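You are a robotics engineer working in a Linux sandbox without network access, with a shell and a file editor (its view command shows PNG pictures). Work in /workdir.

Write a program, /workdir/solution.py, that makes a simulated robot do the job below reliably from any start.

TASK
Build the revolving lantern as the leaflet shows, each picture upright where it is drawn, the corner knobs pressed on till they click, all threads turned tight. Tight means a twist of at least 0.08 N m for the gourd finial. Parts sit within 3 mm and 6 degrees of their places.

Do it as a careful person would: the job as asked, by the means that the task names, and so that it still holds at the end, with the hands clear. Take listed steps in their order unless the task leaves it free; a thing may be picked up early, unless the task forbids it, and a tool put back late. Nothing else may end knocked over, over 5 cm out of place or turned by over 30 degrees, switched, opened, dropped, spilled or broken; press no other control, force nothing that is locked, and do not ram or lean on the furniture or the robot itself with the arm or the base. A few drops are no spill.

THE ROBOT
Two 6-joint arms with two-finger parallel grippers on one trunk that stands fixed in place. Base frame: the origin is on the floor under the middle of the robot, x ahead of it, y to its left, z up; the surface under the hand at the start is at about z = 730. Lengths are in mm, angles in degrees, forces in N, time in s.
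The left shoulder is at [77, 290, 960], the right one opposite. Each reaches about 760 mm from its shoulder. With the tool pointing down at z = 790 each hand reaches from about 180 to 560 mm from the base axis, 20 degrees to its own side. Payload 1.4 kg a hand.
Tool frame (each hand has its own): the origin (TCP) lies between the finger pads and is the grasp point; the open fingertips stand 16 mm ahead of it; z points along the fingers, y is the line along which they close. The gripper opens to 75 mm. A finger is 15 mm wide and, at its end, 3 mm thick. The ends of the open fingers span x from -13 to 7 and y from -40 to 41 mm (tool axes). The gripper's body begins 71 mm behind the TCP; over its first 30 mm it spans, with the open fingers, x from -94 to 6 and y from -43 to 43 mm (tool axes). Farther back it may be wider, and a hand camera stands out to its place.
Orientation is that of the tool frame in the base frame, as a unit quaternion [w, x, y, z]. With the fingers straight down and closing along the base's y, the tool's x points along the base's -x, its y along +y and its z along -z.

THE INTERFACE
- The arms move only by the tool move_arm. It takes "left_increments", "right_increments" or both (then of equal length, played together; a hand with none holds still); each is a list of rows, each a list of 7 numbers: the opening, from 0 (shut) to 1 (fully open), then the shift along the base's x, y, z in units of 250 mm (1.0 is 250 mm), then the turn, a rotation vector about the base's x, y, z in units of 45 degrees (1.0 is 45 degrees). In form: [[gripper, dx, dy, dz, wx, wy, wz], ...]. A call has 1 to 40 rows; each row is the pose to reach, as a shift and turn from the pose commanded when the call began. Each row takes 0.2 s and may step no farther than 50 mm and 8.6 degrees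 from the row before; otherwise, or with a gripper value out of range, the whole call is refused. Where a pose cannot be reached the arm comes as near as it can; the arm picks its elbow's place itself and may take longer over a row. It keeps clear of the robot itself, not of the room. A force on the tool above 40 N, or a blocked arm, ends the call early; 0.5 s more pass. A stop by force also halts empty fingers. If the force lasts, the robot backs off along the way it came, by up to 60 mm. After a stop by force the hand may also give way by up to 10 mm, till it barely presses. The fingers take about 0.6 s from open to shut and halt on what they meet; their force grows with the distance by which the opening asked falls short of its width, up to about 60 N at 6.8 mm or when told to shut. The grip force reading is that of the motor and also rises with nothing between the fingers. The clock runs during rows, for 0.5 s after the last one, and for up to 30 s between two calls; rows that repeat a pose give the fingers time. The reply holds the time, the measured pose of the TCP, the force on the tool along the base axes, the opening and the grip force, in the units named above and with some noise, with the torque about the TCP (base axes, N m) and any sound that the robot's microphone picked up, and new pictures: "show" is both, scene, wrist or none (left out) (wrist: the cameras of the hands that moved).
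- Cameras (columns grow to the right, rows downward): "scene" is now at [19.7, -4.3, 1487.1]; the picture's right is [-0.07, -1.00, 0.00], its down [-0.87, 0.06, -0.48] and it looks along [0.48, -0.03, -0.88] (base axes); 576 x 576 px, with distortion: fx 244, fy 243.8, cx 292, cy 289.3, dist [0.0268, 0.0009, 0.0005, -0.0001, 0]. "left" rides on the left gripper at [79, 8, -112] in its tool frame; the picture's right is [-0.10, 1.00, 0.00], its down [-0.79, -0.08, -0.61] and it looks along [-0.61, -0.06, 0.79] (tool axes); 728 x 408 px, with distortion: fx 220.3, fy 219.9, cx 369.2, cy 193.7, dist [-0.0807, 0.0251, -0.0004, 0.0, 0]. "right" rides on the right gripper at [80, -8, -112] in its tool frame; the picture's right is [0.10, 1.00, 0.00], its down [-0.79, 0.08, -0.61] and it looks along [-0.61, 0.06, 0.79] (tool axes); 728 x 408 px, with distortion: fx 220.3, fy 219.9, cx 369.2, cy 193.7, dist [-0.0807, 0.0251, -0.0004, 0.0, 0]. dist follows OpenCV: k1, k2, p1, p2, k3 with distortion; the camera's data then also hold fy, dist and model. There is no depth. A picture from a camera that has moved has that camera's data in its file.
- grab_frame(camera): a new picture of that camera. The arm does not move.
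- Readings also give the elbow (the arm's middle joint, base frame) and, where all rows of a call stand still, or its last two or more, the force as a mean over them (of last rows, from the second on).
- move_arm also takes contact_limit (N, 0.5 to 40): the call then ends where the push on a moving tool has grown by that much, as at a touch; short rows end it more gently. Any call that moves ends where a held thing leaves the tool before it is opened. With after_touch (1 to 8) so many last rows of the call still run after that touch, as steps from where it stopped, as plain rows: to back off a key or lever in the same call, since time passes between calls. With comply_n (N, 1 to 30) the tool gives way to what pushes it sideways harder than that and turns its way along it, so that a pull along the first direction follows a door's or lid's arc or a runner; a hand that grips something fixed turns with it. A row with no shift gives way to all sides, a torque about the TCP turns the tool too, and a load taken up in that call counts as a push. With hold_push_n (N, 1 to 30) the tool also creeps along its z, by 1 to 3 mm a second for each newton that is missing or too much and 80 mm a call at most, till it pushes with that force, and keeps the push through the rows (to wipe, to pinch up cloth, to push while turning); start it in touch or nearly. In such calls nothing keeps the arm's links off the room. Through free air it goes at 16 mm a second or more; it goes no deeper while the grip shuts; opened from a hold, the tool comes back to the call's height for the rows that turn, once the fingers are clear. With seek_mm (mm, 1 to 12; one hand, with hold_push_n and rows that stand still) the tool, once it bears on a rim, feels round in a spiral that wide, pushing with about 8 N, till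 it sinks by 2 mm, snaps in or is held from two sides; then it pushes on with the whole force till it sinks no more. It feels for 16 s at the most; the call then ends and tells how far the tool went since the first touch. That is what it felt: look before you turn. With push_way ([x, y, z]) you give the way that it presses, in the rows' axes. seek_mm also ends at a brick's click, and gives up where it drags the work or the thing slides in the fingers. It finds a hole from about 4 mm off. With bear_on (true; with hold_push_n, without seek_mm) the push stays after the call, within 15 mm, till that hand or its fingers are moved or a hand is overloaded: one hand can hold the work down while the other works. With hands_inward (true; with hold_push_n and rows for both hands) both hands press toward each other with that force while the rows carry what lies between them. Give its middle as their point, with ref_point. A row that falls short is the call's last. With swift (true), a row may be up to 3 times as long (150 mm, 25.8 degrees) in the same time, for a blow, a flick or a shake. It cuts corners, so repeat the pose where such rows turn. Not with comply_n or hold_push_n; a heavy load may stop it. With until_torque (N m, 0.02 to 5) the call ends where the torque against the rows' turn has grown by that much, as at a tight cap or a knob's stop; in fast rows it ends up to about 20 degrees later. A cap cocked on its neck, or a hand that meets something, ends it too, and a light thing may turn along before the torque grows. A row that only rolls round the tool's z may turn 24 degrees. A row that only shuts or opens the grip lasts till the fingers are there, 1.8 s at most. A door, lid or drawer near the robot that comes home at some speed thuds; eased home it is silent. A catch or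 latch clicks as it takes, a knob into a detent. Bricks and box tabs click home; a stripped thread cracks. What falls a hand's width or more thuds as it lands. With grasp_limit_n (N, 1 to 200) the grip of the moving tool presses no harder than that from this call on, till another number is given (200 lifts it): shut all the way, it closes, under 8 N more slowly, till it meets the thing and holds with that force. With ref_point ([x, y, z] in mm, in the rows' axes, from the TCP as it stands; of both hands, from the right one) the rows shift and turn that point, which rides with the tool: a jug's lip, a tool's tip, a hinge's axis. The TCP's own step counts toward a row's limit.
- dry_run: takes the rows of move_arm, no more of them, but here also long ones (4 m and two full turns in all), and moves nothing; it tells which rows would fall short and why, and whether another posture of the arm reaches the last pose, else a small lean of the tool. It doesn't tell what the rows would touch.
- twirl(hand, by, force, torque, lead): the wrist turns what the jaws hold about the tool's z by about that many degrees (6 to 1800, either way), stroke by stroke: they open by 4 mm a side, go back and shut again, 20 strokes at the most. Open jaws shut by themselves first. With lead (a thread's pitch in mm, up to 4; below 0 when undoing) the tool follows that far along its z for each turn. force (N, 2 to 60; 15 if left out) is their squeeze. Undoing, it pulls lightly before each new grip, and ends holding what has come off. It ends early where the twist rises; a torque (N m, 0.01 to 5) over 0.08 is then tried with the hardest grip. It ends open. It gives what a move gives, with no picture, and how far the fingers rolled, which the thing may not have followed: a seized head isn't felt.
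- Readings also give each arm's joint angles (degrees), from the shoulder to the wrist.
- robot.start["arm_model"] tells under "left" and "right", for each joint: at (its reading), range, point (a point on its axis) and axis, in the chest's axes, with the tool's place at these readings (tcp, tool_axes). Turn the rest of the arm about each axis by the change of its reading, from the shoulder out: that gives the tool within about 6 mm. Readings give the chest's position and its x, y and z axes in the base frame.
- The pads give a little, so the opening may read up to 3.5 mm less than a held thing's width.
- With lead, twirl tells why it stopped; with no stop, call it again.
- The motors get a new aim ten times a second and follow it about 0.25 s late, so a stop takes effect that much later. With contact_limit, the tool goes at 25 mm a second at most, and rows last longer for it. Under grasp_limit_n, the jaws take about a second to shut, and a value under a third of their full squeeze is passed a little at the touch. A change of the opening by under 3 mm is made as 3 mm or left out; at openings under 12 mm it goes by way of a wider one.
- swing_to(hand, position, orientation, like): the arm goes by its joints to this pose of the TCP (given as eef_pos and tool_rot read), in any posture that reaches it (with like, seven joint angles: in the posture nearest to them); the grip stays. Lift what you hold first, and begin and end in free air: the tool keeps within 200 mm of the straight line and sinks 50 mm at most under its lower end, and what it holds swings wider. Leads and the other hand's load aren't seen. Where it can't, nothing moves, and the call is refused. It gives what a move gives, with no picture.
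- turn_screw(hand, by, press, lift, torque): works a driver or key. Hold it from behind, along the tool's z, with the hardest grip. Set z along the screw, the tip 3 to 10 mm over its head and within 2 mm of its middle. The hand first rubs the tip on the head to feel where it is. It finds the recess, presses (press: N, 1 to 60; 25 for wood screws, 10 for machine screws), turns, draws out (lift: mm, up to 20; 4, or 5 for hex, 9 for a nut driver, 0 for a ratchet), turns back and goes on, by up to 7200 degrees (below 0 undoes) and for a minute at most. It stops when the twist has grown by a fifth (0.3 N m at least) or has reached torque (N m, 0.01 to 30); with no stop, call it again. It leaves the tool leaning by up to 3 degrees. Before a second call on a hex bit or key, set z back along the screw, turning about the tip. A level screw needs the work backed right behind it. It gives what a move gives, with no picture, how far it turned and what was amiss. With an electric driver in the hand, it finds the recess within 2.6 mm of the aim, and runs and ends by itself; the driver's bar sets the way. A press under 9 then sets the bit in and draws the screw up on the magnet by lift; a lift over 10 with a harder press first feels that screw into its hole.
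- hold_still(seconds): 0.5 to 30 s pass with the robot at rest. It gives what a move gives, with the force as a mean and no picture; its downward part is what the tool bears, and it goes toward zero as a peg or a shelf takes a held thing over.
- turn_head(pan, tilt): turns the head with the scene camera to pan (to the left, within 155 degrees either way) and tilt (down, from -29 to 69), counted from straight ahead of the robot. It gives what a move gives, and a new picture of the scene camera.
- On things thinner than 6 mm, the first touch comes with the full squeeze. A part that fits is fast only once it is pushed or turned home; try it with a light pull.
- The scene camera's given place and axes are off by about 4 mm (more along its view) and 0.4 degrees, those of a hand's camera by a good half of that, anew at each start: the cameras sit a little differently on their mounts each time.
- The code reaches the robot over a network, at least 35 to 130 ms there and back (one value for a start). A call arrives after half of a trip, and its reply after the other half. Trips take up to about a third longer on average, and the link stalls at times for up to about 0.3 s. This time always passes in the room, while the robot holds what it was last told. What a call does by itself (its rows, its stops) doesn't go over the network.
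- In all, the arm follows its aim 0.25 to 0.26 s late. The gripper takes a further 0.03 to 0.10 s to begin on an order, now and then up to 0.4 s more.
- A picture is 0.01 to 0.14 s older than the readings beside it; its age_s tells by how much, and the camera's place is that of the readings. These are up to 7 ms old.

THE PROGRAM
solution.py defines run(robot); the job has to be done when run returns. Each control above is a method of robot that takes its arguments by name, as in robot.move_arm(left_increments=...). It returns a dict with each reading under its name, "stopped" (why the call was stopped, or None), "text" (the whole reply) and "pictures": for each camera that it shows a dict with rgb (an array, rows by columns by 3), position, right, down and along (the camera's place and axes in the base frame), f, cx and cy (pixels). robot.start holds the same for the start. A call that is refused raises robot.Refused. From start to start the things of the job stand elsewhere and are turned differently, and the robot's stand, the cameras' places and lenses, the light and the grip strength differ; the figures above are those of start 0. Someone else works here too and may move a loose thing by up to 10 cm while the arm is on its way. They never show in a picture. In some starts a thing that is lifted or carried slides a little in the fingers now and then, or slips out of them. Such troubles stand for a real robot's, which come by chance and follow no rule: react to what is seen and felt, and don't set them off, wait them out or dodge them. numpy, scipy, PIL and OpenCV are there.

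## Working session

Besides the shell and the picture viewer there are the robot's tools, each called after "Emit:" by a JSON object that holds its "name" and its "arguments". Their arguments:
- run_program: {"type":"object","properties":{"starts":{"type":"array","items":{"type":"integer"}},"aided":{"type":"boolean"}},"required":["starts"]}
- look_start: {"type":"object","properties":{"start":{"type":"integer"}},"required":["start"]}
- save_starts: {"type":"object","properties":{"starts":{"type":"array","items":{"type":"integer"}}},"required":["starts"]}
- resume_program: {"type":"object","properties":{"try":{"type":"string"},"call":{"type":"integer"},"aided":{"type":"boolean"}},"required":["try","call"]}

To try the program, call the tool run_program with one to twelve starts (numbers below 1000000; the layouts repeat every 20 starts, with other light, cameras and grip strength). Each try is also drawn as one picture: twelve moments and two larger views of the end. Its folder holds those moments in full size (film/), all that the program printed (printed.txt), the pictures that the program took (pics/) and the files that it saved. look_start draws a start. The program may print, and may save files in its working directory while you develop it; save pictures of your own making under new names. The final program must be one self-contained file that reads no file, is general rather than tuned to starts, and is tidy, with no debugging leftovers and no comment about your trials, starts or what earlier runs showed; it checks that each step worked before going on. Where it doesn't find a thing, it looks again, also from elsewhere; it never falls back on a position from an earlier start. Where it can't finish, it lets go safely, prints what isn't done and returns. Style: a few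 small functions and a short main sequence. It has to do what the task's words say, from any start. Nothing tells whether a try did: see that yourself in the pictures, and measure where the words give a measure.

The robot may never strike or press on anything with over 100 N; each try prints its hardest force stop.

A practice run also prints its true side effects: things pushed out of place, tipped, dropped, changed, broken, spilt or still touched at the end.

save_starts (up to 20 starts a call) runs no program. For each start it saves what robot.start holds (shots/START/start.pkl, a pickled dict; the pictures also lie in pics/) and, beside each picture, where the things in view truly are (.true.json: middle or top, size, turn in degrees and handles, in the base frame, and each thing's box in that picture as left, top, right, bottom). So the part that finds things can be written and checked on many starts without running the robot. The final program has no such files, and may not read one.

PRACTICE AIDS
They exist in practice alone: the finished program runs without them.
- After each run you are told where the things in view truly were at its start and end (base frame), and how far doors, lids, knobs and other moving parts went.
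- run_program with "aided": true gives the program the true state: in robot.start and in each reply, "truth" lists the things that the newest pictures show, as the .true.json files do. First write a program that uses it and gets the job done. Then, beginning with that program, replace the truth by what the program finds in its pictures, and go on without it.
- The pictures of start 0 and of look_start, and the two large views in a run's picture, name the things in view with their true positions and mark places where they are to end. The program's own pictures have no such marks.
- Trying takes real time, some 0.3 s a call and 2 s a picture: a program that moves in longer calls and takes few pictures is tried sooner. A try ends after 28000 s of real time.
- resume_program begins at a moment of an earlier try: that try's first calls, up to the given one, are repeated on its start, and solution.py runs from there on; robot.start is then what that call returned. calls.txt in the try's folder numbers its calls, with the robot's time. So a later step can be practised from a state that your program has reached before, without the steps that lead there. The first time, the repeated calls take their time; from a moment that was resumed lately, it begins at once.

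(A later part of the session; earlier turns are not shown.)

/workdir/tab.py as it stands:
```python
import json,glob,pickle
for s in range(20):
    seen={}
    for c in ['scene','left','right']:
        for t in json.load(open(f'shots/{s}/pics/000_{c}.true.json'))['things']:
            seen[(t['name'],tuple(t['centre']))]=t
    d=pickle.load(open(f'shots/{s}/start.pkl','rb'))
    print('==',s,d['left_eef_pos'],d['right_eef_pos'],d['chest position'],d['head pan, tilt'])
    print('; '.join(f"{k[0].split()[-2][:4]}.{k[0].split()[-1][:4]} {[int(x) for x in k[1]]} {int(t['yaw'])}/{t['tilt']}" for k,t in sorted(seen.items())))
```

```bash
cd /workdir; ls; ls runs; cat dev/viz.py; cat dev/mont.py; python3 tab.py | head -50; cat shots/0/pics/*scene.true.json | head -c 3000
```

```text
__pycache__
dev
pics
runs
shots
solution.py
start0
tab.py
002_start1
003_start0
004_start0
005_start0
005_start1
005_start2
006_start0
006_start1
006_start19
007_start0
008_start0
008_start1
009_start0
010_start0
011_start0
012_start0
013_start0
014_start0
import cv2,numpy as np,json
def loadpic(path):
    d=json.load(open(path.replace('.png','.json')));d['rgb']=cv2.imread(path)[:,:,::-1].copy();return d
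def overlay(S,pic,items,sc=3,size=None,pad=12,text='',edges=True):
    """items: (shape,frame,covers)"""
    U=[];M=[]
    for sh,fr,cov in items:
        P,W,T=sh.samples(pic,fr,cov)
        if not len(P): continue
        u,n=S.normals(pic,fr,P,W);U.append(u)
        for t in set(T):
            k=T==t;d,w=pic.edges(u[k],n[k],t,1.5);M+=[(a,b,c) for a,b,c in zip(u[k],d,w)]
    if not U: U=[np.array([[0,0],pic.size])]
    U=np.vstack(U);lo=np.maximum(U.min(0)-pad,0).astype(int);hi=np.minimum(U.max(0)+pad,pic.size).astype(int)
    if size: sc=min(size[0]/(hi[0]-lo[0]),size[1]/(hi[1]-lo[1]))
    im=np.ascontiguousarray(pic.rgb[lo[1]:hi[1],lo[0]:hi[0],::-1].clip(0,255).astype('u1'))
    im=cv2.resize(im,None,fx=sc,fy=sc,interpolation=cv2.INTER_CUBIC)
    for u,d,w in M:
        c=(255,0,255) if w<.25 else (0,255,0) if abs(d)<.4 else (255,255,0) if d<0 else (0,255,255)
        p=((u-lo+.5)*sc-.5);cv2.circle(im,(int(p[0]*16),int(p[1]*16)),16,c,-1,cv2.LINE_AA,4)
    if pic.size[0]!=pic.size[1]: im=cv2.rotate(im,cv2.ROTATE_180)
    if size:
        o=np.zeros((size[1]+1,size[0]+1,3),'u1');o[:im.shape[0],:im.shape[1]]=im;im=o
    cv2.putText(im,text,(2,12),0,.42,(0,0,0),3);cv2.putText(im,text,(2,12),0,.42,(255,255,255),1)
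    return im
def sheet(ims,cols,out='/tmp/a.png'):
    H=max(i.shape[0] for i in ims);W=max(i.shape[1] for i in ims);rows=-(-len(ims)//cols)
    o=np.zeros((H*rows,W*min(cols,len(ims)),3),np.uint8)
    for k,i in enumerate(ims): o[k//cols*H:k//cols*H+i.shape[0],k%cols*W:k%cols*W+i.shape[1]]=i
    cv2.imwrite(out,o)
def module(*parts):
    import types,glob,os
    import sys;m=types.ModuleType("S");sys.modules["S"]=m;d=os.path.dirname(os.path.abspath(__file__))
    src=''.join(open(f).read() for f in sorted(glob.glob(d+'/src/*.py')) if not parts or os.path.basename(f)[0] in parts[0])
    open('/tmp/S_mod.py','w').write(src);exec(compile(src,'/tmp/S_mod.py','exec'),m.__dict__);return m
#!/usr/bin/env python3
"""mont.py out cols scale file[:x,y,w,h] ...   (hand pictures are turned by 180 deg; crops refer to the turned picture)"""
import sys,cv2,numpy as np,os
def mont(out,cols,sc,items):
    t=[]
    for it in items:
        f,_,c=it.partition(':');im=cv2.imread(f)
        if im is None: print('missing',f);continue
        if ('_left' in f or '_right' in f) and im.shape[:2]==(408,728): im=cv2.rotate(im,cv2.ROTATE_180)
        if c: x,y,w,h=map(int,c.split(','));im=im[y:y+h,x:x+w]
        im=cv2.resize(im,None,fx=sc,fy=sc,interpolation=cv2.INTER_CUBIC if sc>1 else cv2.INTER_AREA)
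        cv2.putText(im,os.path.basename(f)[:-4],(2,12),0,.45,(0,255,255),1);t.append(im)
    H=max(i.shape[0] for i in t);W=max(i.shape[1] for i in t);rows=-(-len(t)//cols)
    o=np.zeros((H*rows,W*min(cols,len(t)),3),np.uint8)
    for k,i in enumerate(t): o[k//cols*H:k//cols*H+i.shape[0],k%cols*W:k%cols*W+i.shape[1]]=i
    cv2.imwrite(out,o)
if __name__=='__main__': mont(sys.argv[1],int(sys.argv[2]),float(sys.argv[3]),sys.argv[4:])
== 0 [305.2, 128.6, 955.1] [397.7, -301.2, 952.6] [0.0, -0.2, 959.9] [-3.7, 61.2]
bamb.post [246, 216, 816] -91/0; bamb.post [316, 215, 816] -91/0; bamb.post [386, 214, 816] -91/0; bamb.post [456, 213, 816] -91/0; moon.pane [251, 326, 798] -91/3; corn.knob [245, 158, 747] -91/0; vane.whee [357, -300, 744] -90/0; lotu.pane [390, 324, 798] -91/3; lant.base [406, -85, 742] 6/0; lant.roof [433, -445, 751] -90/0; lant.spin [260, -430, 797] -90/0; shad.drum [470, -300, 768] -90/0; star.pane [321, 325, 798] -91/3; tin.cand [260, -365, 749] -90/0; tin.cand [260, -290, 749] -90/0; carp.pane [460, 323, 798] -91/2
== 1 [354.1, 171.4, 954.6] [397.2, -299.6, 952.4] [-0.1, -0.1, 960.0] [-6.5, 62.2]
bamb.post [249, 195, 816] -92/0; bamb.post [319, 193, 816] -92/0; bamb.post [389, 191, 816] -92/0; bamb.post [459, 189, 816] -92/0; moon.pane [255, 305, 798] -92/2; corn.knob [248, 137, 747] -92/0; vane.whee [357, -300, 744] -90/0; lotu.pane [391, 301, 798] -92/2; lant.base [352, -119, 742] -6/0; lant.roof [433, -445, 751] -90/0; lant.spin [260, -430, 797] -90/0; shad.drum [470, -300, 768] -90/0; star.pane [321, 303, 798] -92/2; tin.cand [260, -365, 749] -90/0; tin.cand [260, -290, 749] -90/0; carp.pane [461, 299, 798] -92/2
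== 2 [315.8, 103.0, 980.9] [341.3, -196.5, 953.7] [-0.1, 0.0, 959.9] [-9.4, 60.7]
bamb.post [295, 158, 816] -89/0; bamb.post [365, 159, 816] -89/0; bamb.post [435, 160, 816] -89/0; bamb.post [505, 161, 816] -89/0; moon.pane [292, 268, 798] -89/2; corn.knob [296, 100, 747] -89/0; vane.whee [407, -350, 744] -90/0; lotu.pane [432, 270, 798] -89/2; lant.base [377, -134, 742] -99/0; lant.roof [483, -495, 751] -90/0; lant.spin [310, -480, 797] -90/0; shad.drum [520, -350, 768] -90/0; star.pane [362, 269, 798] -89/2; tin.cand [310, -415, 749] -90/0; tin.cand [310, -340, 749] -90/0; carp.pane [502, 271, 798] -89/2
== 3 [344.2, 192.0, 953.7] [313.2, -113.6, 954.2] [-0.2, 0.0, 960.0] [-3.1, 53.7]
bamb.post [357, 218, 816] -91/0; bamb.post [427, 216, 816] -91/0; bamb.post [497, 214, 816] -91/0; bamb.post [567, 212, 816] -91/0; moon.pane [357, 328, 798] -91/2; corn.knob [355, 160, 747] -91/0; vane.whee [457, -300, 744] -90/0; lotu.pane [497, 324, 798] -91/2; lant.base [521, -14, 742] 98/0; lant.roof [533, -445, 751] -90/0; lant.spin [360, -430, 797] -90/0; shad.drum [570, -300, 768] -90/0; star.pane [427, 326, 798] -91/2; tin.cand [360, -365, 749] -90/0; tin.cand [360, -290, 749] -90/0; carp.pane [567, 322, 798] -91/2
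== 4 [279.0, 437.1, 954.0] [280.9, -179.9, 1014.6] [-0.0, 0.0, 960.1] [-17.0, 62.9]
bamb.post [308, 108, 816] -88/0; bamb.post [378, 111, 816] -88/0; bamb.post [448, 113, 816] -88/0; bamb.post [518, 115, 816] -88/0; moon.pane [302, 218, 798] -88/2; corn.knob [310, 50, 747] -88/0; vane.whee [407, -400, 744] -90/0; lotu.pane [442, 223, 798] -88/2; lant.base [370, -149, 742] 179/0; lant.roof [483, -545, 751] -90/0; lant.spin [310, -530, 797] -90/0; shad.drum [520, -400, 768] -90/0; star.pane [372, 221, 798] -88/2; tin.cand [310, -465, 749] -90/0; tin.cand [310, -390, 749] -90/0; carp.pane [512, 225, 798] -88/2
== 5 [309.9, 537.6, 954.1] [300.9, -139.0, 988.0] [-0.1, 0.2, 960.1] [-4.2, 54.5]
bamb.post [397, 213, 816] -91/0; bamb.post [467, 212, 816] -91/0; bamb.post [537, 212, 816] -91/0; bamb.post [607, 211, 816] -91/0; moon.pane [396, 323, 798] -91/2; corn.knob [396, 155, 747] -91/0; vane.whee [507, -321, 744] -90/0; lotu.pane [536, 322, 798] -91/2; lant.base [566, -80, 742] 65/0; lant.roof [583, -466, 751] -90/0; lant.spin [410, -451, 797] -90/0; shad.drum [620, -321, 768] -90/0; star.pane [466, 323, 798] -91/2; tin.cand [410, -386, 749] -90/0; tin.cand [410, -311, 749] -90/0; carp.pane [606, 321, 798] -91/2
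== 6 [315.0, 104.1, 954.6] [397.2, -300.5, 952.1] [0.0, -0.1, 960.0] [-12.2, 64.2]
bamb.post [206, 156, 816] -88/0; bamb.post [276, 158, 816] -88/0; bamb.post [346, 161, 816] -88/0; bamb.post [416, 163, 816] -88/0; moon.pane [200, 266, 798] -88/2; corn.knob [208, 98, 747] -88/0; corn.knob [278, 100, 747] -88/0; vane.whee [307, -350, 744] -90/0; lotu.pane [340, 270, 798] -88/2; lant.base [259, -152, 742] -154/0; lant.roof [383, -495, 751] -90/0; shad.drum [420, -350, 768] -90/0; star.pane [270, 268, 798] -88/2; tin.cand [210, -415, 749] -90/0; tin.cand [210, -340, 749] -90/0; carp.pane [410, 273, 798] -88/2
== 7 [277.5, 436.7, 953.8] [297.0, -552.8, 955.8] [-0.1, -0.1, 959.9] [-15.2, 68.0]
bamb.post [342, 111, 816] -89/0; bamb.post [412, 113, 816] -89/0; bamb.post [482, 114, 816] -89/0; bamb.post [552, 116, 816] -89/0; moon.pane [338, 221, 798] -89/2; corn.knob [343, 53, 747] -89/0; vane.whee [452, -395, 744] -89/0; lotu.pane [478, 224, 798] -89/2; lant.base [505, -174, 742] -167/0; lant.roof [530, -539, 751] -89/0; lant.spin [357, -527, 797] -89/0; shad.drum [565, -393, 768] -89/0; star.pane [408, 223, 798] -89/2; tin.cand [354, -387, 749] -89/0; tin.cand [356, -462, 749] -89/0; carp.pane [548, 226, 798] -89/2
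== 8 [321.1, 81.8, 956.0] [398.1, -299.5, 952.5] [-0.1, 0.0, 960.0] [-13.7, 65.0]
bamb.post [197, 145, 816] -90/0; bamb.post [267, 145, 816] -90/0; bamb.post [337, 145, 816] -90/0; bamb.post [407, 145, 816] -90/0; moon.pane [195, 255, 798] -90/2; corn.knob [197, 87, 747] -90/0; corn.knob [267, 87, 747] -90/0; vane.whee [304, -356, 744] -90/0; lotu.pane [335, 255, 798] -90/2; lant.base [340, -148, 742] 18/0; lant.roof [380, -501, 751] -90/0; shad.drum [417, -356, 768] -90/0; star.pane [265, 255, 798] -90/2; tin.cand [207, -422, 749] -90/0; tin.cand [207, -347, 749] -90/0; carp.pane [405, 255, 798] -90/2
== 9 [328.9, 517.3, 955.9] [347.4, -184.4, 953.9] [-0.1, -0.1, 959.9] [-10.1, 59.4]
bamb.post [356, 141, 816] -88/0; bamb.post [426, 143, 816] -88/0; bamb.post [496, 146, 816] -88/0; bamb.post [566, 149, 816] -88/0; moon.pane [350, 250, 798] -88/2; corn.knob [358, 83, 747] -88/0; vane.whee [451, -342, 744] -88/0; lotu.pane [490, 256, 798] -88/2; lant.base [508, -109, 742] -15/0; lant.roof [532, -484, 751] -88/0; lant.spin [358, -475, 797] -88/0; shad.drum [564, -338, 768] -88/0; star.pane [420, 253, 798] -88/2; tin.cand [354, -335, 749] -88/0; tin.cand [356, -410, 749] -88/0; carp.pane [560, 258, 798] -88/2
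== 10 [216.4, 505.8, 994.7] [292.1, -408.7, 950.7] [-0.2, 0.1, 960.1] [0.8, 61.2]
bamb.post [300, 268, 816] -87/0; bamb.post [370, 271, 816] -87/0; bamb.post [440, 275, 816] -87/0; bamb.post [510, 279, 816] -87/0; moon.pane [292, 377, 798] -87/2; corn.knob [303, 210, 747] -87/0; vane.whee [403, -250, 744] -89/0; lotu.pane [432, 385, 798] -87/2; lant.base [418, 12, 742] -136/0; lant.roof [483, -393, 751] -89/0; lant.spin [310, -382, 797] -89/0; shad.drum [516, -247, 768] -89/0; star.pane [362, 381, 798] -87/2; tin.cand [306, -242, 749] -89/0; tin.cand [308, -317, 749] -89/0; carp.pane [502, 389, 798] -87/2
== 11 [267.1, 457.9, 1011.9] [255.8, -88.2, 1017.4] [0.1, 0.1, 960.0] [-11.4, 61.0]
bamb.post [303, 134, 816] -87/0; bamb.post [373, 137, 816] -87/0; bamb.post [443, 140, 816] -87/0; bamb.post [513, 143, 816] -87/0; moon.pane [296, 244, 798] -87/2; corn.knob [306, 76, 747] -87/0; vane.whee [397, -334, 744] -87/0; lotu.pane [436, 250, 798] -87/2; lant.base [468, -109, 742] 64/0; lant.roof [481, -475, 751] -87/0; lant.spin [307, -469, 797] -87/0; shad.drum [510, -328, 768] -87/0; star.pane [366, 247, 798] -87/2; tin.cand [300, -329, 749] -87/0; tin.cand [304, -404, 749] -87/0; carp.pane [506, 253, 798] -87/2
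== 12 [309.4, 118.9, 984.4] [306.1, -302.0, 980.6] [0.1, 0.0, 959.9] [-11.4, 64.5]
bamb.post [242, 179, 816] -89/0; bamb.post [312, 181, 816] -89/0; bamb.post [382, 183, 816] -89/0; bamb.post [452, 185, 816] -89/0; moon.pane [236, 289, 798] -89/4; corn.knob [243, 121, 747] -89/0; vane.whee [353, -364, 744] -90/0; lotu.pane [379, 293, 798] -89/0; lant.base [401, -164, 742] 60/0; lant.roof [430, -508, 751] -90/0; lant.spin [256, -495, 797] -90/0; shad.drum [466, -363, 768] -90/0; star.pane [312, 291, 798] -89/3; tin.cand [255, -355, 749] -90/0; tin.cand [256, -430, 749] -90/0; carp.pane [451, 295, 798] -89/2
== 13 [265.8, 579.2, 954.1] [293.0, -409.7, 950.9] [0.1, -0.2, 960.1] [4.8, 60.9]
bamb.post [390, 302, 816] -92/0; bamb.post [460, 300, 816] -92/0; bamb.post [530, 298, 816] -92/0; bamb.post [600, 296, 816] -92/0; moon.pane [392, 412, 798] -92/2; corn.knob [389, 244, 747] -92/0; vane.whee [507, -200, 744] -90/0; lotu.pane [532, 408, 798] -92/2; lant.base [519, 19, 742] -45/0; lant.roof [583, -345, 751] -90/0; lant.spin [410, -330, 797] -90/0; shad.drum [620, -200, 768] -90/0; star.pane [462, 410, 798] -92/2; tin.cand [410, -265, 749] -90/0; tin.cand [410, -190, 749] -90/0; carp.pane [602, 406, 798] -92/2
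== 14 [307.1, 132.3, 991.1] [305.5, -301.0, 987.8] [0.1, -0.1, 960.0] [-7.7, 67.9]
bamb.post [255, 183, 816] -86/0; bamb.post [325, 188, 816] -86/0; bamb.post [395, 192, 816] -86/0; bamb.post [464, 197, 816] -86/0; moon.pane [251, 293, 798] -86/4; corn.knob [259, 125, 747] -86/0; vane.whee [352, -299, 744] -90/0; lotu.pane [390, 302, 798] -86/2; lant.base [435, -64, 742] 71/0; lant.roof [429, -444, 751] -90/0; lant.spin [256, -430, 797] -90/0; shad.drum [465, -299, 768] -90/0; star.pane [320, 298, 798] -86/2; tin.cand [255, -365, 749] -90/0; tin.cand [255, -290, 749] -90/0; carp.pane [459, 307, 798] -86/2
== 15 [311.3, 113.1, 954.9] [295.7, -152.8, 1004.2] [0.1, 0.1, 959.9] [-15.6, 61.7]
bamb.post [305, 105, 816] -89/0; bamb.post [375, 106, 816] -89/0; bamb.post [445, 107, 816] -89/0; bamb.post [515, 107, 816] -89/0; moon.pane [302, 215, 798] -89/2; corn.knob [306, 47, 747] -89/0; vane.whee [406, -399, 744] -90/0; lotu.pane [442, 217, 798] -89/2; lant.base [459, -118, 742] 16/0; lant.roof [484, -543, 751] -90/0; lant.spin [310, -529, 797] -90/0; shad.drum [519, -398, 768] -90/0; star.pane [372, 216, 798] -89/2; tin.cand [309, -389, 749] -90/0; tin.cand [310, -464, 749] -90/0; carp.pane [512, 217, 798] -89/2
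== 16 [353.7, 177.6, 953.9] [397.6, -299.1, 951.6] [-0.0, -0.1, 960.1] [-3.9, 63.7]
bamb.post [256, 200, 816] -87/0; bamb.post [326, 203, 816] -87/0; bamb.post [396, 206, 816] -87/0; bamb.post [466, 210, 816] -87/0; moon.pane [253, 310, 798] -87/2; corn.knob [259, 142, 747] -87/0; vane.whee [351, -252, 744] -89/0; lotu.pane [389, 316, 798] -87/2; lant.base [340, -36, 742] 132/0; lant.roof [429, -397, 751] -89/0; lant.spin [255, -383, 797] -89/0; shad.drum [464, -251, 768] -89/0; star.pane [319, 313, 798] -87/2; tin.cand [254, -243, 749] -89/0; tin.cand [255, -318, 749] -89/0; carp.pane [459, 319, 798] -87/2
== 17 [297.0, 260.7, 991.7] [268.7, -41.4, 953.8] [-0.0, -0.0, 960.0] [4.7, 59.7]
bamb.post [295, 290, 816] -89/0; bamb.post [365, 291, 816] -89/0; bamb.post [435, 293, 816] -89/0; bamb.post [505, 295, 816] -89/0; moon.pane [290, 400, 798] -89/2; corn.knob [296, 232, 747] -89/0; vane.whee [407, -200, 744] -90/0; lotu.pane [430, 403, 798] -89/2; lant.base [462, -7, 742] -130/0; lant.roof [483, -345, 751] -90/0; lant.spin [310, -330, 797] -90/0; shad.drum [520, -200, 768] -90/0; star.pane [360, 401, 798] -89/2; tin.cand [310, -265, 749] -90/0; tin.cand [310, -190, 749] -90/0; carp.pane [500, 405, 798] -89/2
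== 18 [248.2, 482.5, 978.7] [250.6, -102.8, 1018.6] [-0.1, 0.1, 960.0] [-4.1, 61.8]
bamb.post [355, 231, 816] -91/0; bamb.post [425, 231, 816] -91/0; bamb.post [495, 230, 816] -91/0; bamb.post [565, 229, 816] -91/0; moon.pane [354, 341, 798] -91/2; corn.knob [355, 173, 747] -91/0; vane.whee [458, -294, 744] -90/0; lotu.pane [494, 340, 798] -91/2; lant.base [484, -79, 742] 73/0; lant.roof [535, -438, 751] -90/0; lant.spin [362, -425, 797] -90/0; shad.drum [571, -293, 768] -90/0; star.pane [424, 341, 798] -91/2; tin.cand [361, -360, 749] -90/0; tin.cand [361, -285, 749] -90/0; carp.pane [564, 339, 798] -91/2
== 19 [291.4, 163.8, 973.7] [325.3, -77.1, 954.1] [0.1, 0.1, 960.0] [-5.4, 60.6]
bamb.post [300, 185, 816] -88/0; bamb.post [370, 188, 816] -88/0; bamb.post [440, 190, 816] -88/0; bamb.post [510, 192, 816] -88/0; moon.pane [295, 295, 798] -88/2; corn.knob [302, 127, 747] -88/0; vane.whee [407, -300, 744] -90/0; lotu.pane [435, 300, 798] -88/2; lant.base [419, -56, 742] 34/0; lant.roof [483, -445, 751] -90/0; lant.spin [310, -430, 797] -90/0; shad.drum [520, -300, 768] -90/0; star.pane [365, 297, 798] -88/2; tin.cand [310, -365, 749] -90/0; tin.cand [310, -290, 749] -90/0; carp.pane [505, 302, 798] -88/2
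{"time_s": 0.0, "things": [{"name": "lantern base", "centre": [406.0, -85.0, 742.0], "size": [150.0, 150.0, 24.0], "yaw": 6.0, "tilt": 0, "foot_top_z": [730.0, 754.0], "box": [284, 272, 336, 320]}, {"name": "bamboo post", "centre": [246.0, 216.0, 816.0], "size": [18.0, 18.0, 160.0], "yaw": -91.0, "tilt": 0, "foot_top_z": [736.0, 896.0], "box": [198, 329, 219, 350]}, {"name": "bamboo post", "centre": [316.0, 215.0, 816.0], "size": [18.0, 18.0, 160.0], "yaw": -91.0, "tilt": 0, "foot_top_z": [736.0, 896.0], "box": [202, 304, 221, 328]}, {"name": "bamboo post", "centre": [386.0, 214.0, 816.0], "size": [18.0, 18.0, 160.0], "yaw": -91.0, "tilt": 0, "foot_top_z": [736.0, 896.0], "box": [210, 296, 223, 307]}, {"name": "bamboo post", "centre": [456.0, 213.0, 816.0], "size": [18.0, 18.0, 160.0], "yaw": -91.0, "tilt": 0, "foot_top_z": [736.0, 896.0]}, {"name": "red star panel", "centre": [321.0, 325.0, 798.0], "size": [109.0, 3.0, 124.0], "yaw": -91.0, "tilt": 3, "foot_top_z": [736.0, 860.0], "box": [147, 309, 201, 330]}, {"name": "yellow carp panel", "centre": [460.0, 323.0, 798.0], "size": [109.0, 3.0, 124.0], "yaw": -91.0, "tilt": 2, "foot_top_z": [736.0, 860.0], "box": [158, 268, 198, 289]}, {"name": "blue moon panel", "centre": [251.0, 326.0, 798.0], "size": [109.0, 3.0, 124.0], "yaw": -91.0, "tilt": 3, "foot_top_z": [736.0, 860.0], "box": [140, 333, 198, 351]}, {"name": "green lotus panel", "centre": [390.0, 324.0, 798.0], "size": [109.0, 3.0, 124.0], "yaw": -91.0, "tilt": 3, "foot_top_z": [736.0, 860.0], "box": [153, 288, 203, 310]}, {"name": "tin candle", "centre": [260.0, -290.0, 749.0], "size": [38.0, 38.0, 26.0], "yaw": -90.0, "tilt": 0, "foot_top_z": [736.0, 762.0], "box": [372, 324, 387, 339]}, {"name": "tin candle", "centre": [260.0, -365.0, 749.0], "size": [38.0, 38.0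, 26.0], "yaw": -90.0, "tilt": 0, "foot_top_z": [736.0, 762.0], "box": [395, 323, 411, 338]}, {"name": "lantern spindle", "centre": [260.0, -430.0, 797.0], "size": [12.0, 12.0, 122.0], "yaw": -90.0, "tilt": 0, "foot_top_z": [736.0, 858.0], "box": [421, 315, 443, 331]}, {"name": "paper shadow drum", "centre": [470.0, -300.0, 768.0], "size": [81.0, 81.0, 64.0], "yaw": -90.0, "tilt": 0, "foot_top_z": [736.0, 800.0], "box": [356, 259, 383, 286]}, {"name": "foil vane wheel", "centre": [357.0, -300.0, 744.0], "size": [80.0, 80.0, 17.0], "yaw": -90.0, "tilt": 0, "foot_top_z": [736.0, 753.0], "box": [362, 294, 387, 316]}, {"name": "lantern roof", "centre": [433.0, -445.0, 751.0], "size": [150.0, 150.0, 30.0], "yaw": -90.0, "tilt": 0, "foot_top_z": [736.0, 766.0], "box": [383, 263, 439, 304]}, {"name": "corner knob", "centre": [245.0, 158.0, 747.0], "size": [18.0, 18.0, 23.0], "yaw": -91.0, "tilt": 0, "foot_top_z": [736.0, 759.0], "box": [231, 342, 238, 350]}]}
```

View /workdir/runs/009_start0/pics/004_scene.png

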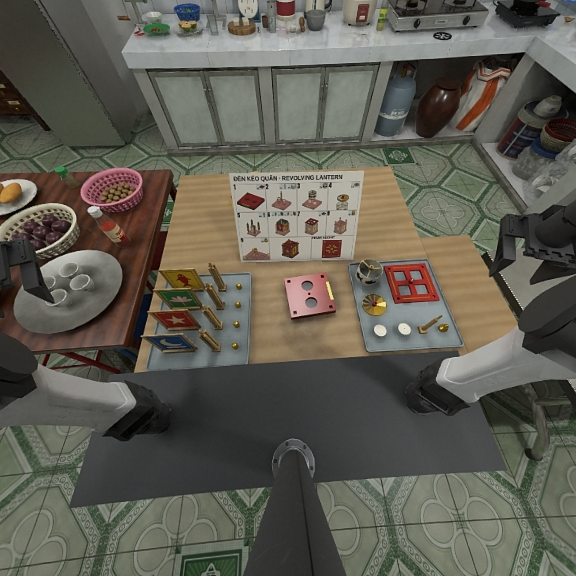

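```bash
cd /workdir; ls pics | head; for d in runs/00[2-8]*; do echo $d $(ls $d/pics/*.png | wc -l); done; ls runs/003_start0/pics runs/005_start1/pics | grep png | head -70; python3 dev/mont.py /tmp/a.png 5 2.4 $(for i in 0 1 2 3 4 5 6 7 8 9 10 11 12 13 14 15 16 17 18 19; do echo shots/$i/pics/000_scene.png:200,140,170,140; done)
```

```text
runs/002_start1 3
runs/003_start0 16
runs/004_start0 19
runs/005_start0 69
runs/005_start1 69
runs/005_start2 69
runs/006_start0 81
runs/006_start1 81
runs/006_start19 93
runs/007_start0 14
runs/008_start0 19
runs/008_start1 19
000_left.png
000_right.png
000_scene.png
003_right.png
005_right.png
006_right.png
007_right.png
008_right.png
010_right.png
011_right.png
012_right.png
013_right.png
015_right.png
016_right.png
017_right.png
018_scene.png
000_left.png
000_right.png
000_scene.png
004_right.png
008_right.png
011_right.png
015_right.png
018_right.png
021_right.png
025_right.png
028_right.png
032_right.png
035_right.png
039_right.png
042_right.png
045_right.png
049_right.png
050_right.png
053_right.png
057_right.png
060_right.png
064_right.png
067_right.png
071_right.png
074_right.png
077_right.png
081_right.png
084_right.png
088_right.png
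091_right.png
095_right.png
096_right.png
099_right.png
103_right.png
106_right.png
109_right.png
113_right.png
116_right.png
120_right.png
123_right.png
127_right.png
130_right.png
133_right.png
137_right.png
140_right.png
144_right.png
147_right.png
151_right.png
154_right.png
157_right.png
161_right.png
164_right.png
168_right.png
171_right.png
```

View /tmp/a.png

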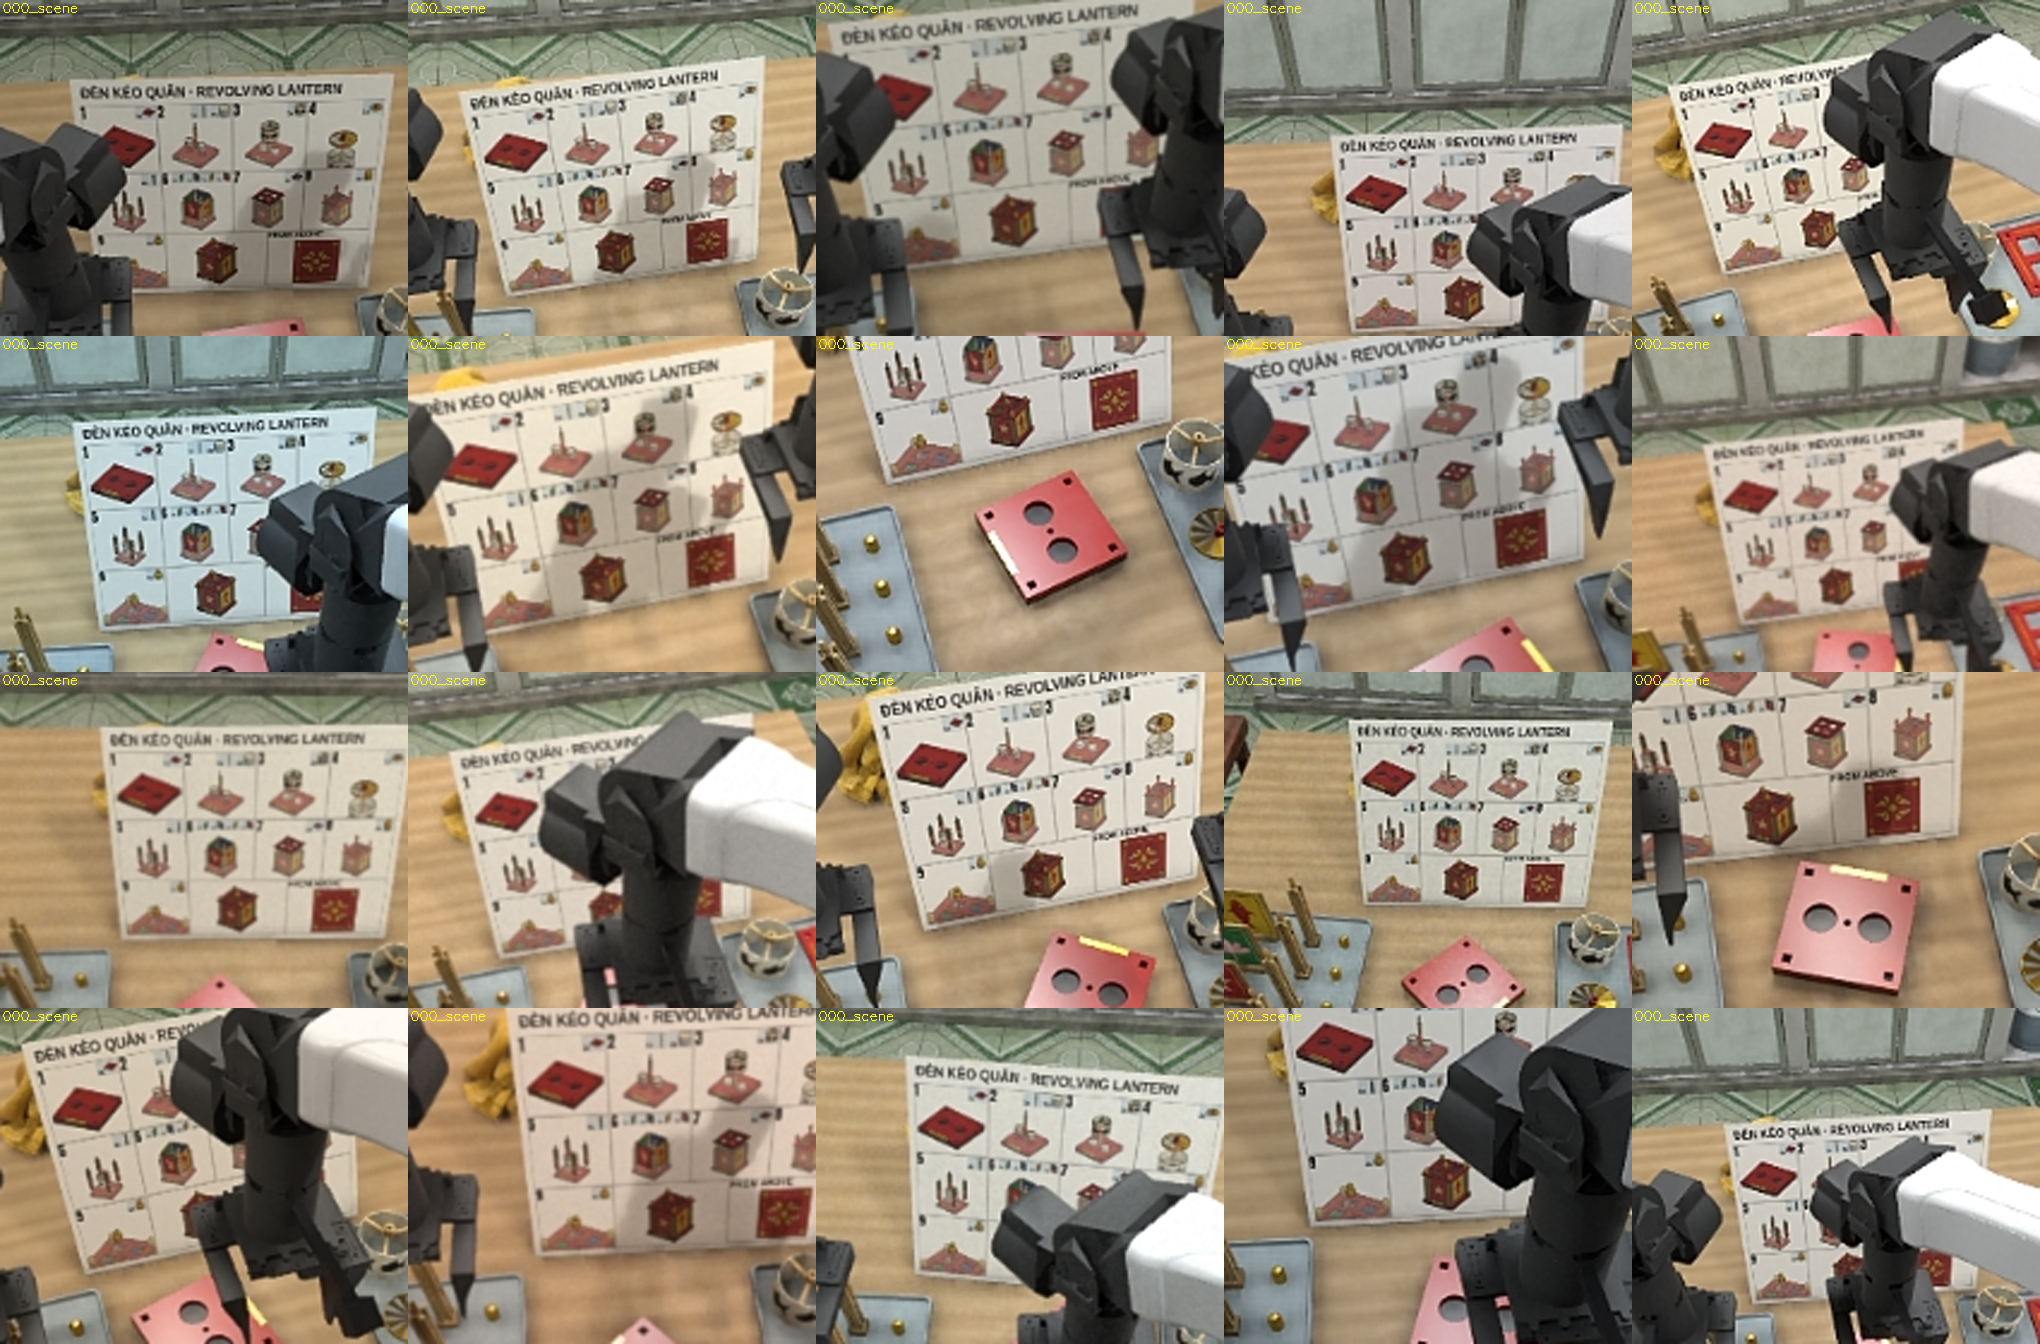

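```bash
cd /workdir; python3 dev/mont.py /tmp/a.png 4 0.62 runs/003_start0/pics/0{03,05,06,07,08,10,11,12,13,15,16,17}_right.png $(ls runs/004_start0/pics/*.png | grep -v 000_ | head -16)
```

```text
(no output)
```

View /tmp/a.png

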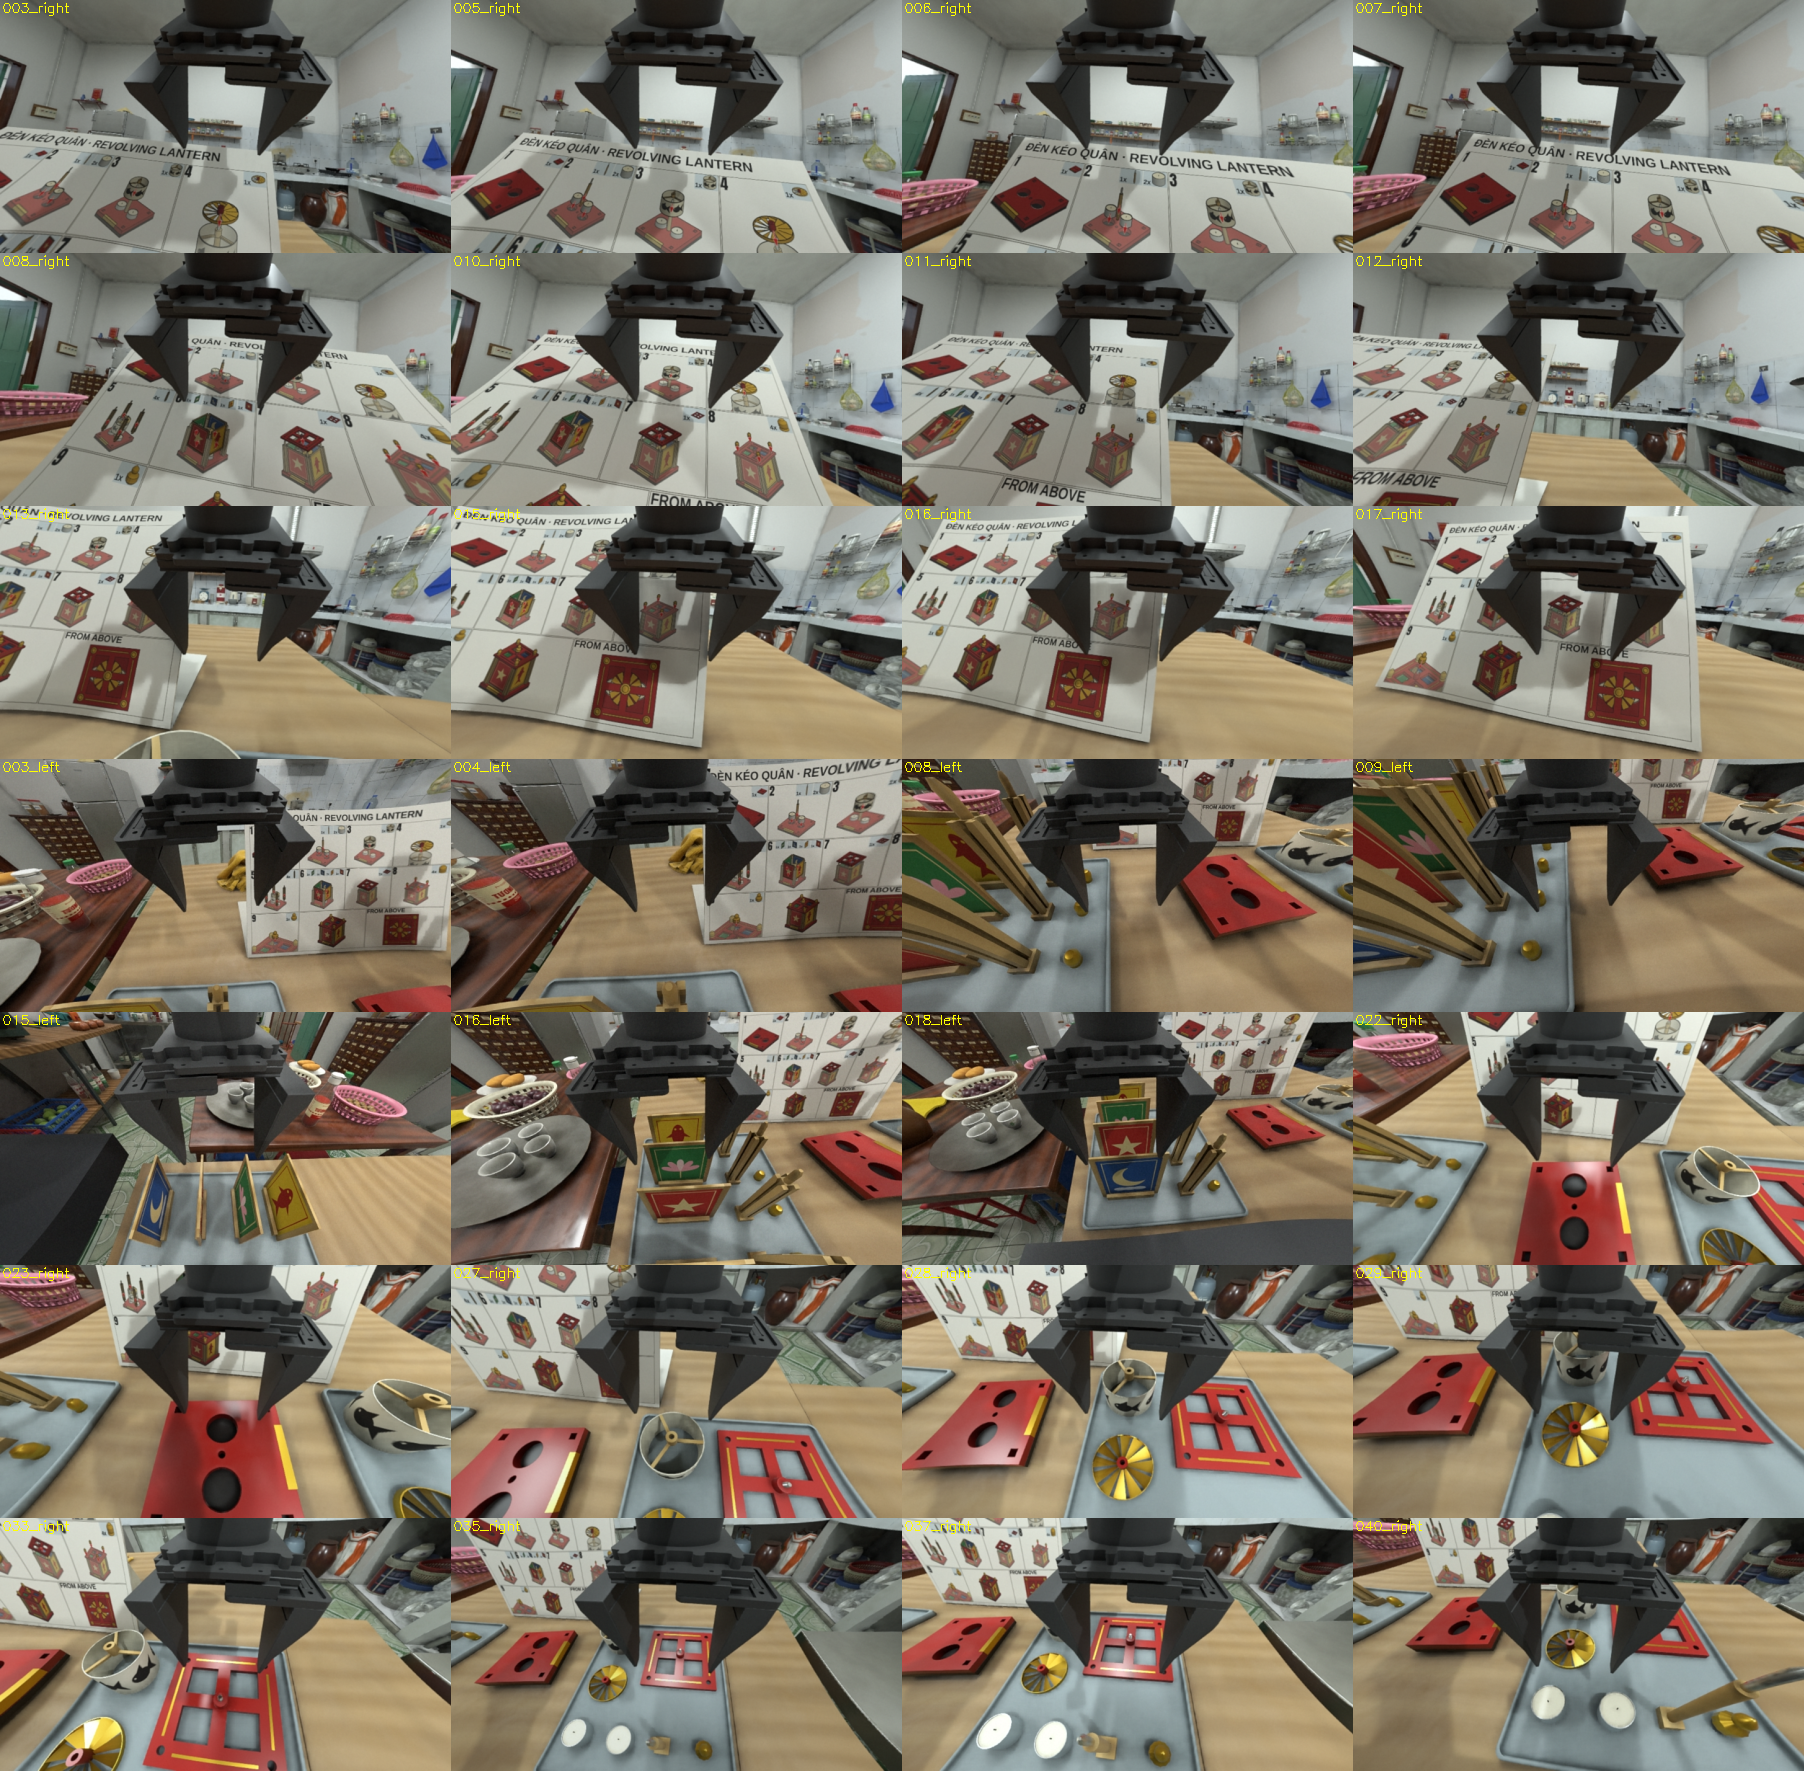

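```bash
cd /workdir; python3 dev/mont.py /tmp/a.png 3 2.6 runs/004_start0/pics/015_left.png:180,200,240,208 runs/004_start0/pics/018_left.png:270,130,240,208 runs/004_start0/pics/008_left.png:0,0,240,208 runs/004_start0/pics/008_left.png:60,180,240,208 runs/004_start0/pics/009_left.png:60,180,240,208 runs/003_start0/pics/008_right.png:210,200,240,208; ls runs/011_start0/pics/*.png | wc -l; grep -n "=====\|grip " runs/011_start0/log.txt | head -50
```

```text
27
1:[0|0] ===== candle0
2:[0|0] grip candle (np.float64(2.7837752701477694), np.int64(30), 0)
5:[6|102] at grip [ 0.5  -0.39  0.35] [ 0.19  0.08 -0.14]
14:[21|146] ===== spindle0
15:[21|146] grip spindle (np.float64(0.29455168712953794), np.int64(60), 20)
18:[26|156] at grip [0.46 0.05 0.12] [-0.06  0.28 -0.3 ]
27:[39|199] ===== drum0
28:[39|199] grip drum (np.float64(0.18782058627751264), np.int64(90), 0)
31:[45|212] at grip [-0.97 -0.09 -1.46] [ 0.48 -0.39 -0.3 ]
40:[61|257] ===== wheel0
41:[61|257] grip wheel (np.float64(0.370826815570523), np.int64(90), 0)
44:[67|269] at grip [-1.86  0.84  0.34] [-0.07 -0.45 -0.01]
53:[81|310] ===== roof0
54:[81|310] grip roof (np.float64(1.009773678409043), np.int64(90), 0)
57:[86|320] at grip [ 0.14  0.35 -0.48] [ 0.34  0.17 -0.12]
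66:[101|365] ===== finial0
67:[101|365] grip finial (np.float64(5.297663549033137), np.int64(300), 0)
70:[107|380] at grip [-0.16 -1.42  1.96] [ 0.09 -0.06 -0.16]
79:[123|431] ===== post1
82:[125|440] grip post (np.float64(0.9427479830052182), np.int64(90), 20)
85:[130|450] at grip [ 1.22 -2.29  0.43] [ 0.23 -0.02  0.48]
94:[145|496] ===== knob1
95:[145|496] grip knob (np.float64(191.84941789179345), np.int64(90), 20)
98:[151|508] at grip [-0.54 -0.67 -0.22] [-0.4  -0.18  0.18]
107:[167|551] ===== moon
108:[167|551] grip panel (np.float64(7.508609389010932), 180, 20)
111:[173|565] at grip [1.2  0.47 2.15] [-0.29 -0.16  0.18]
```

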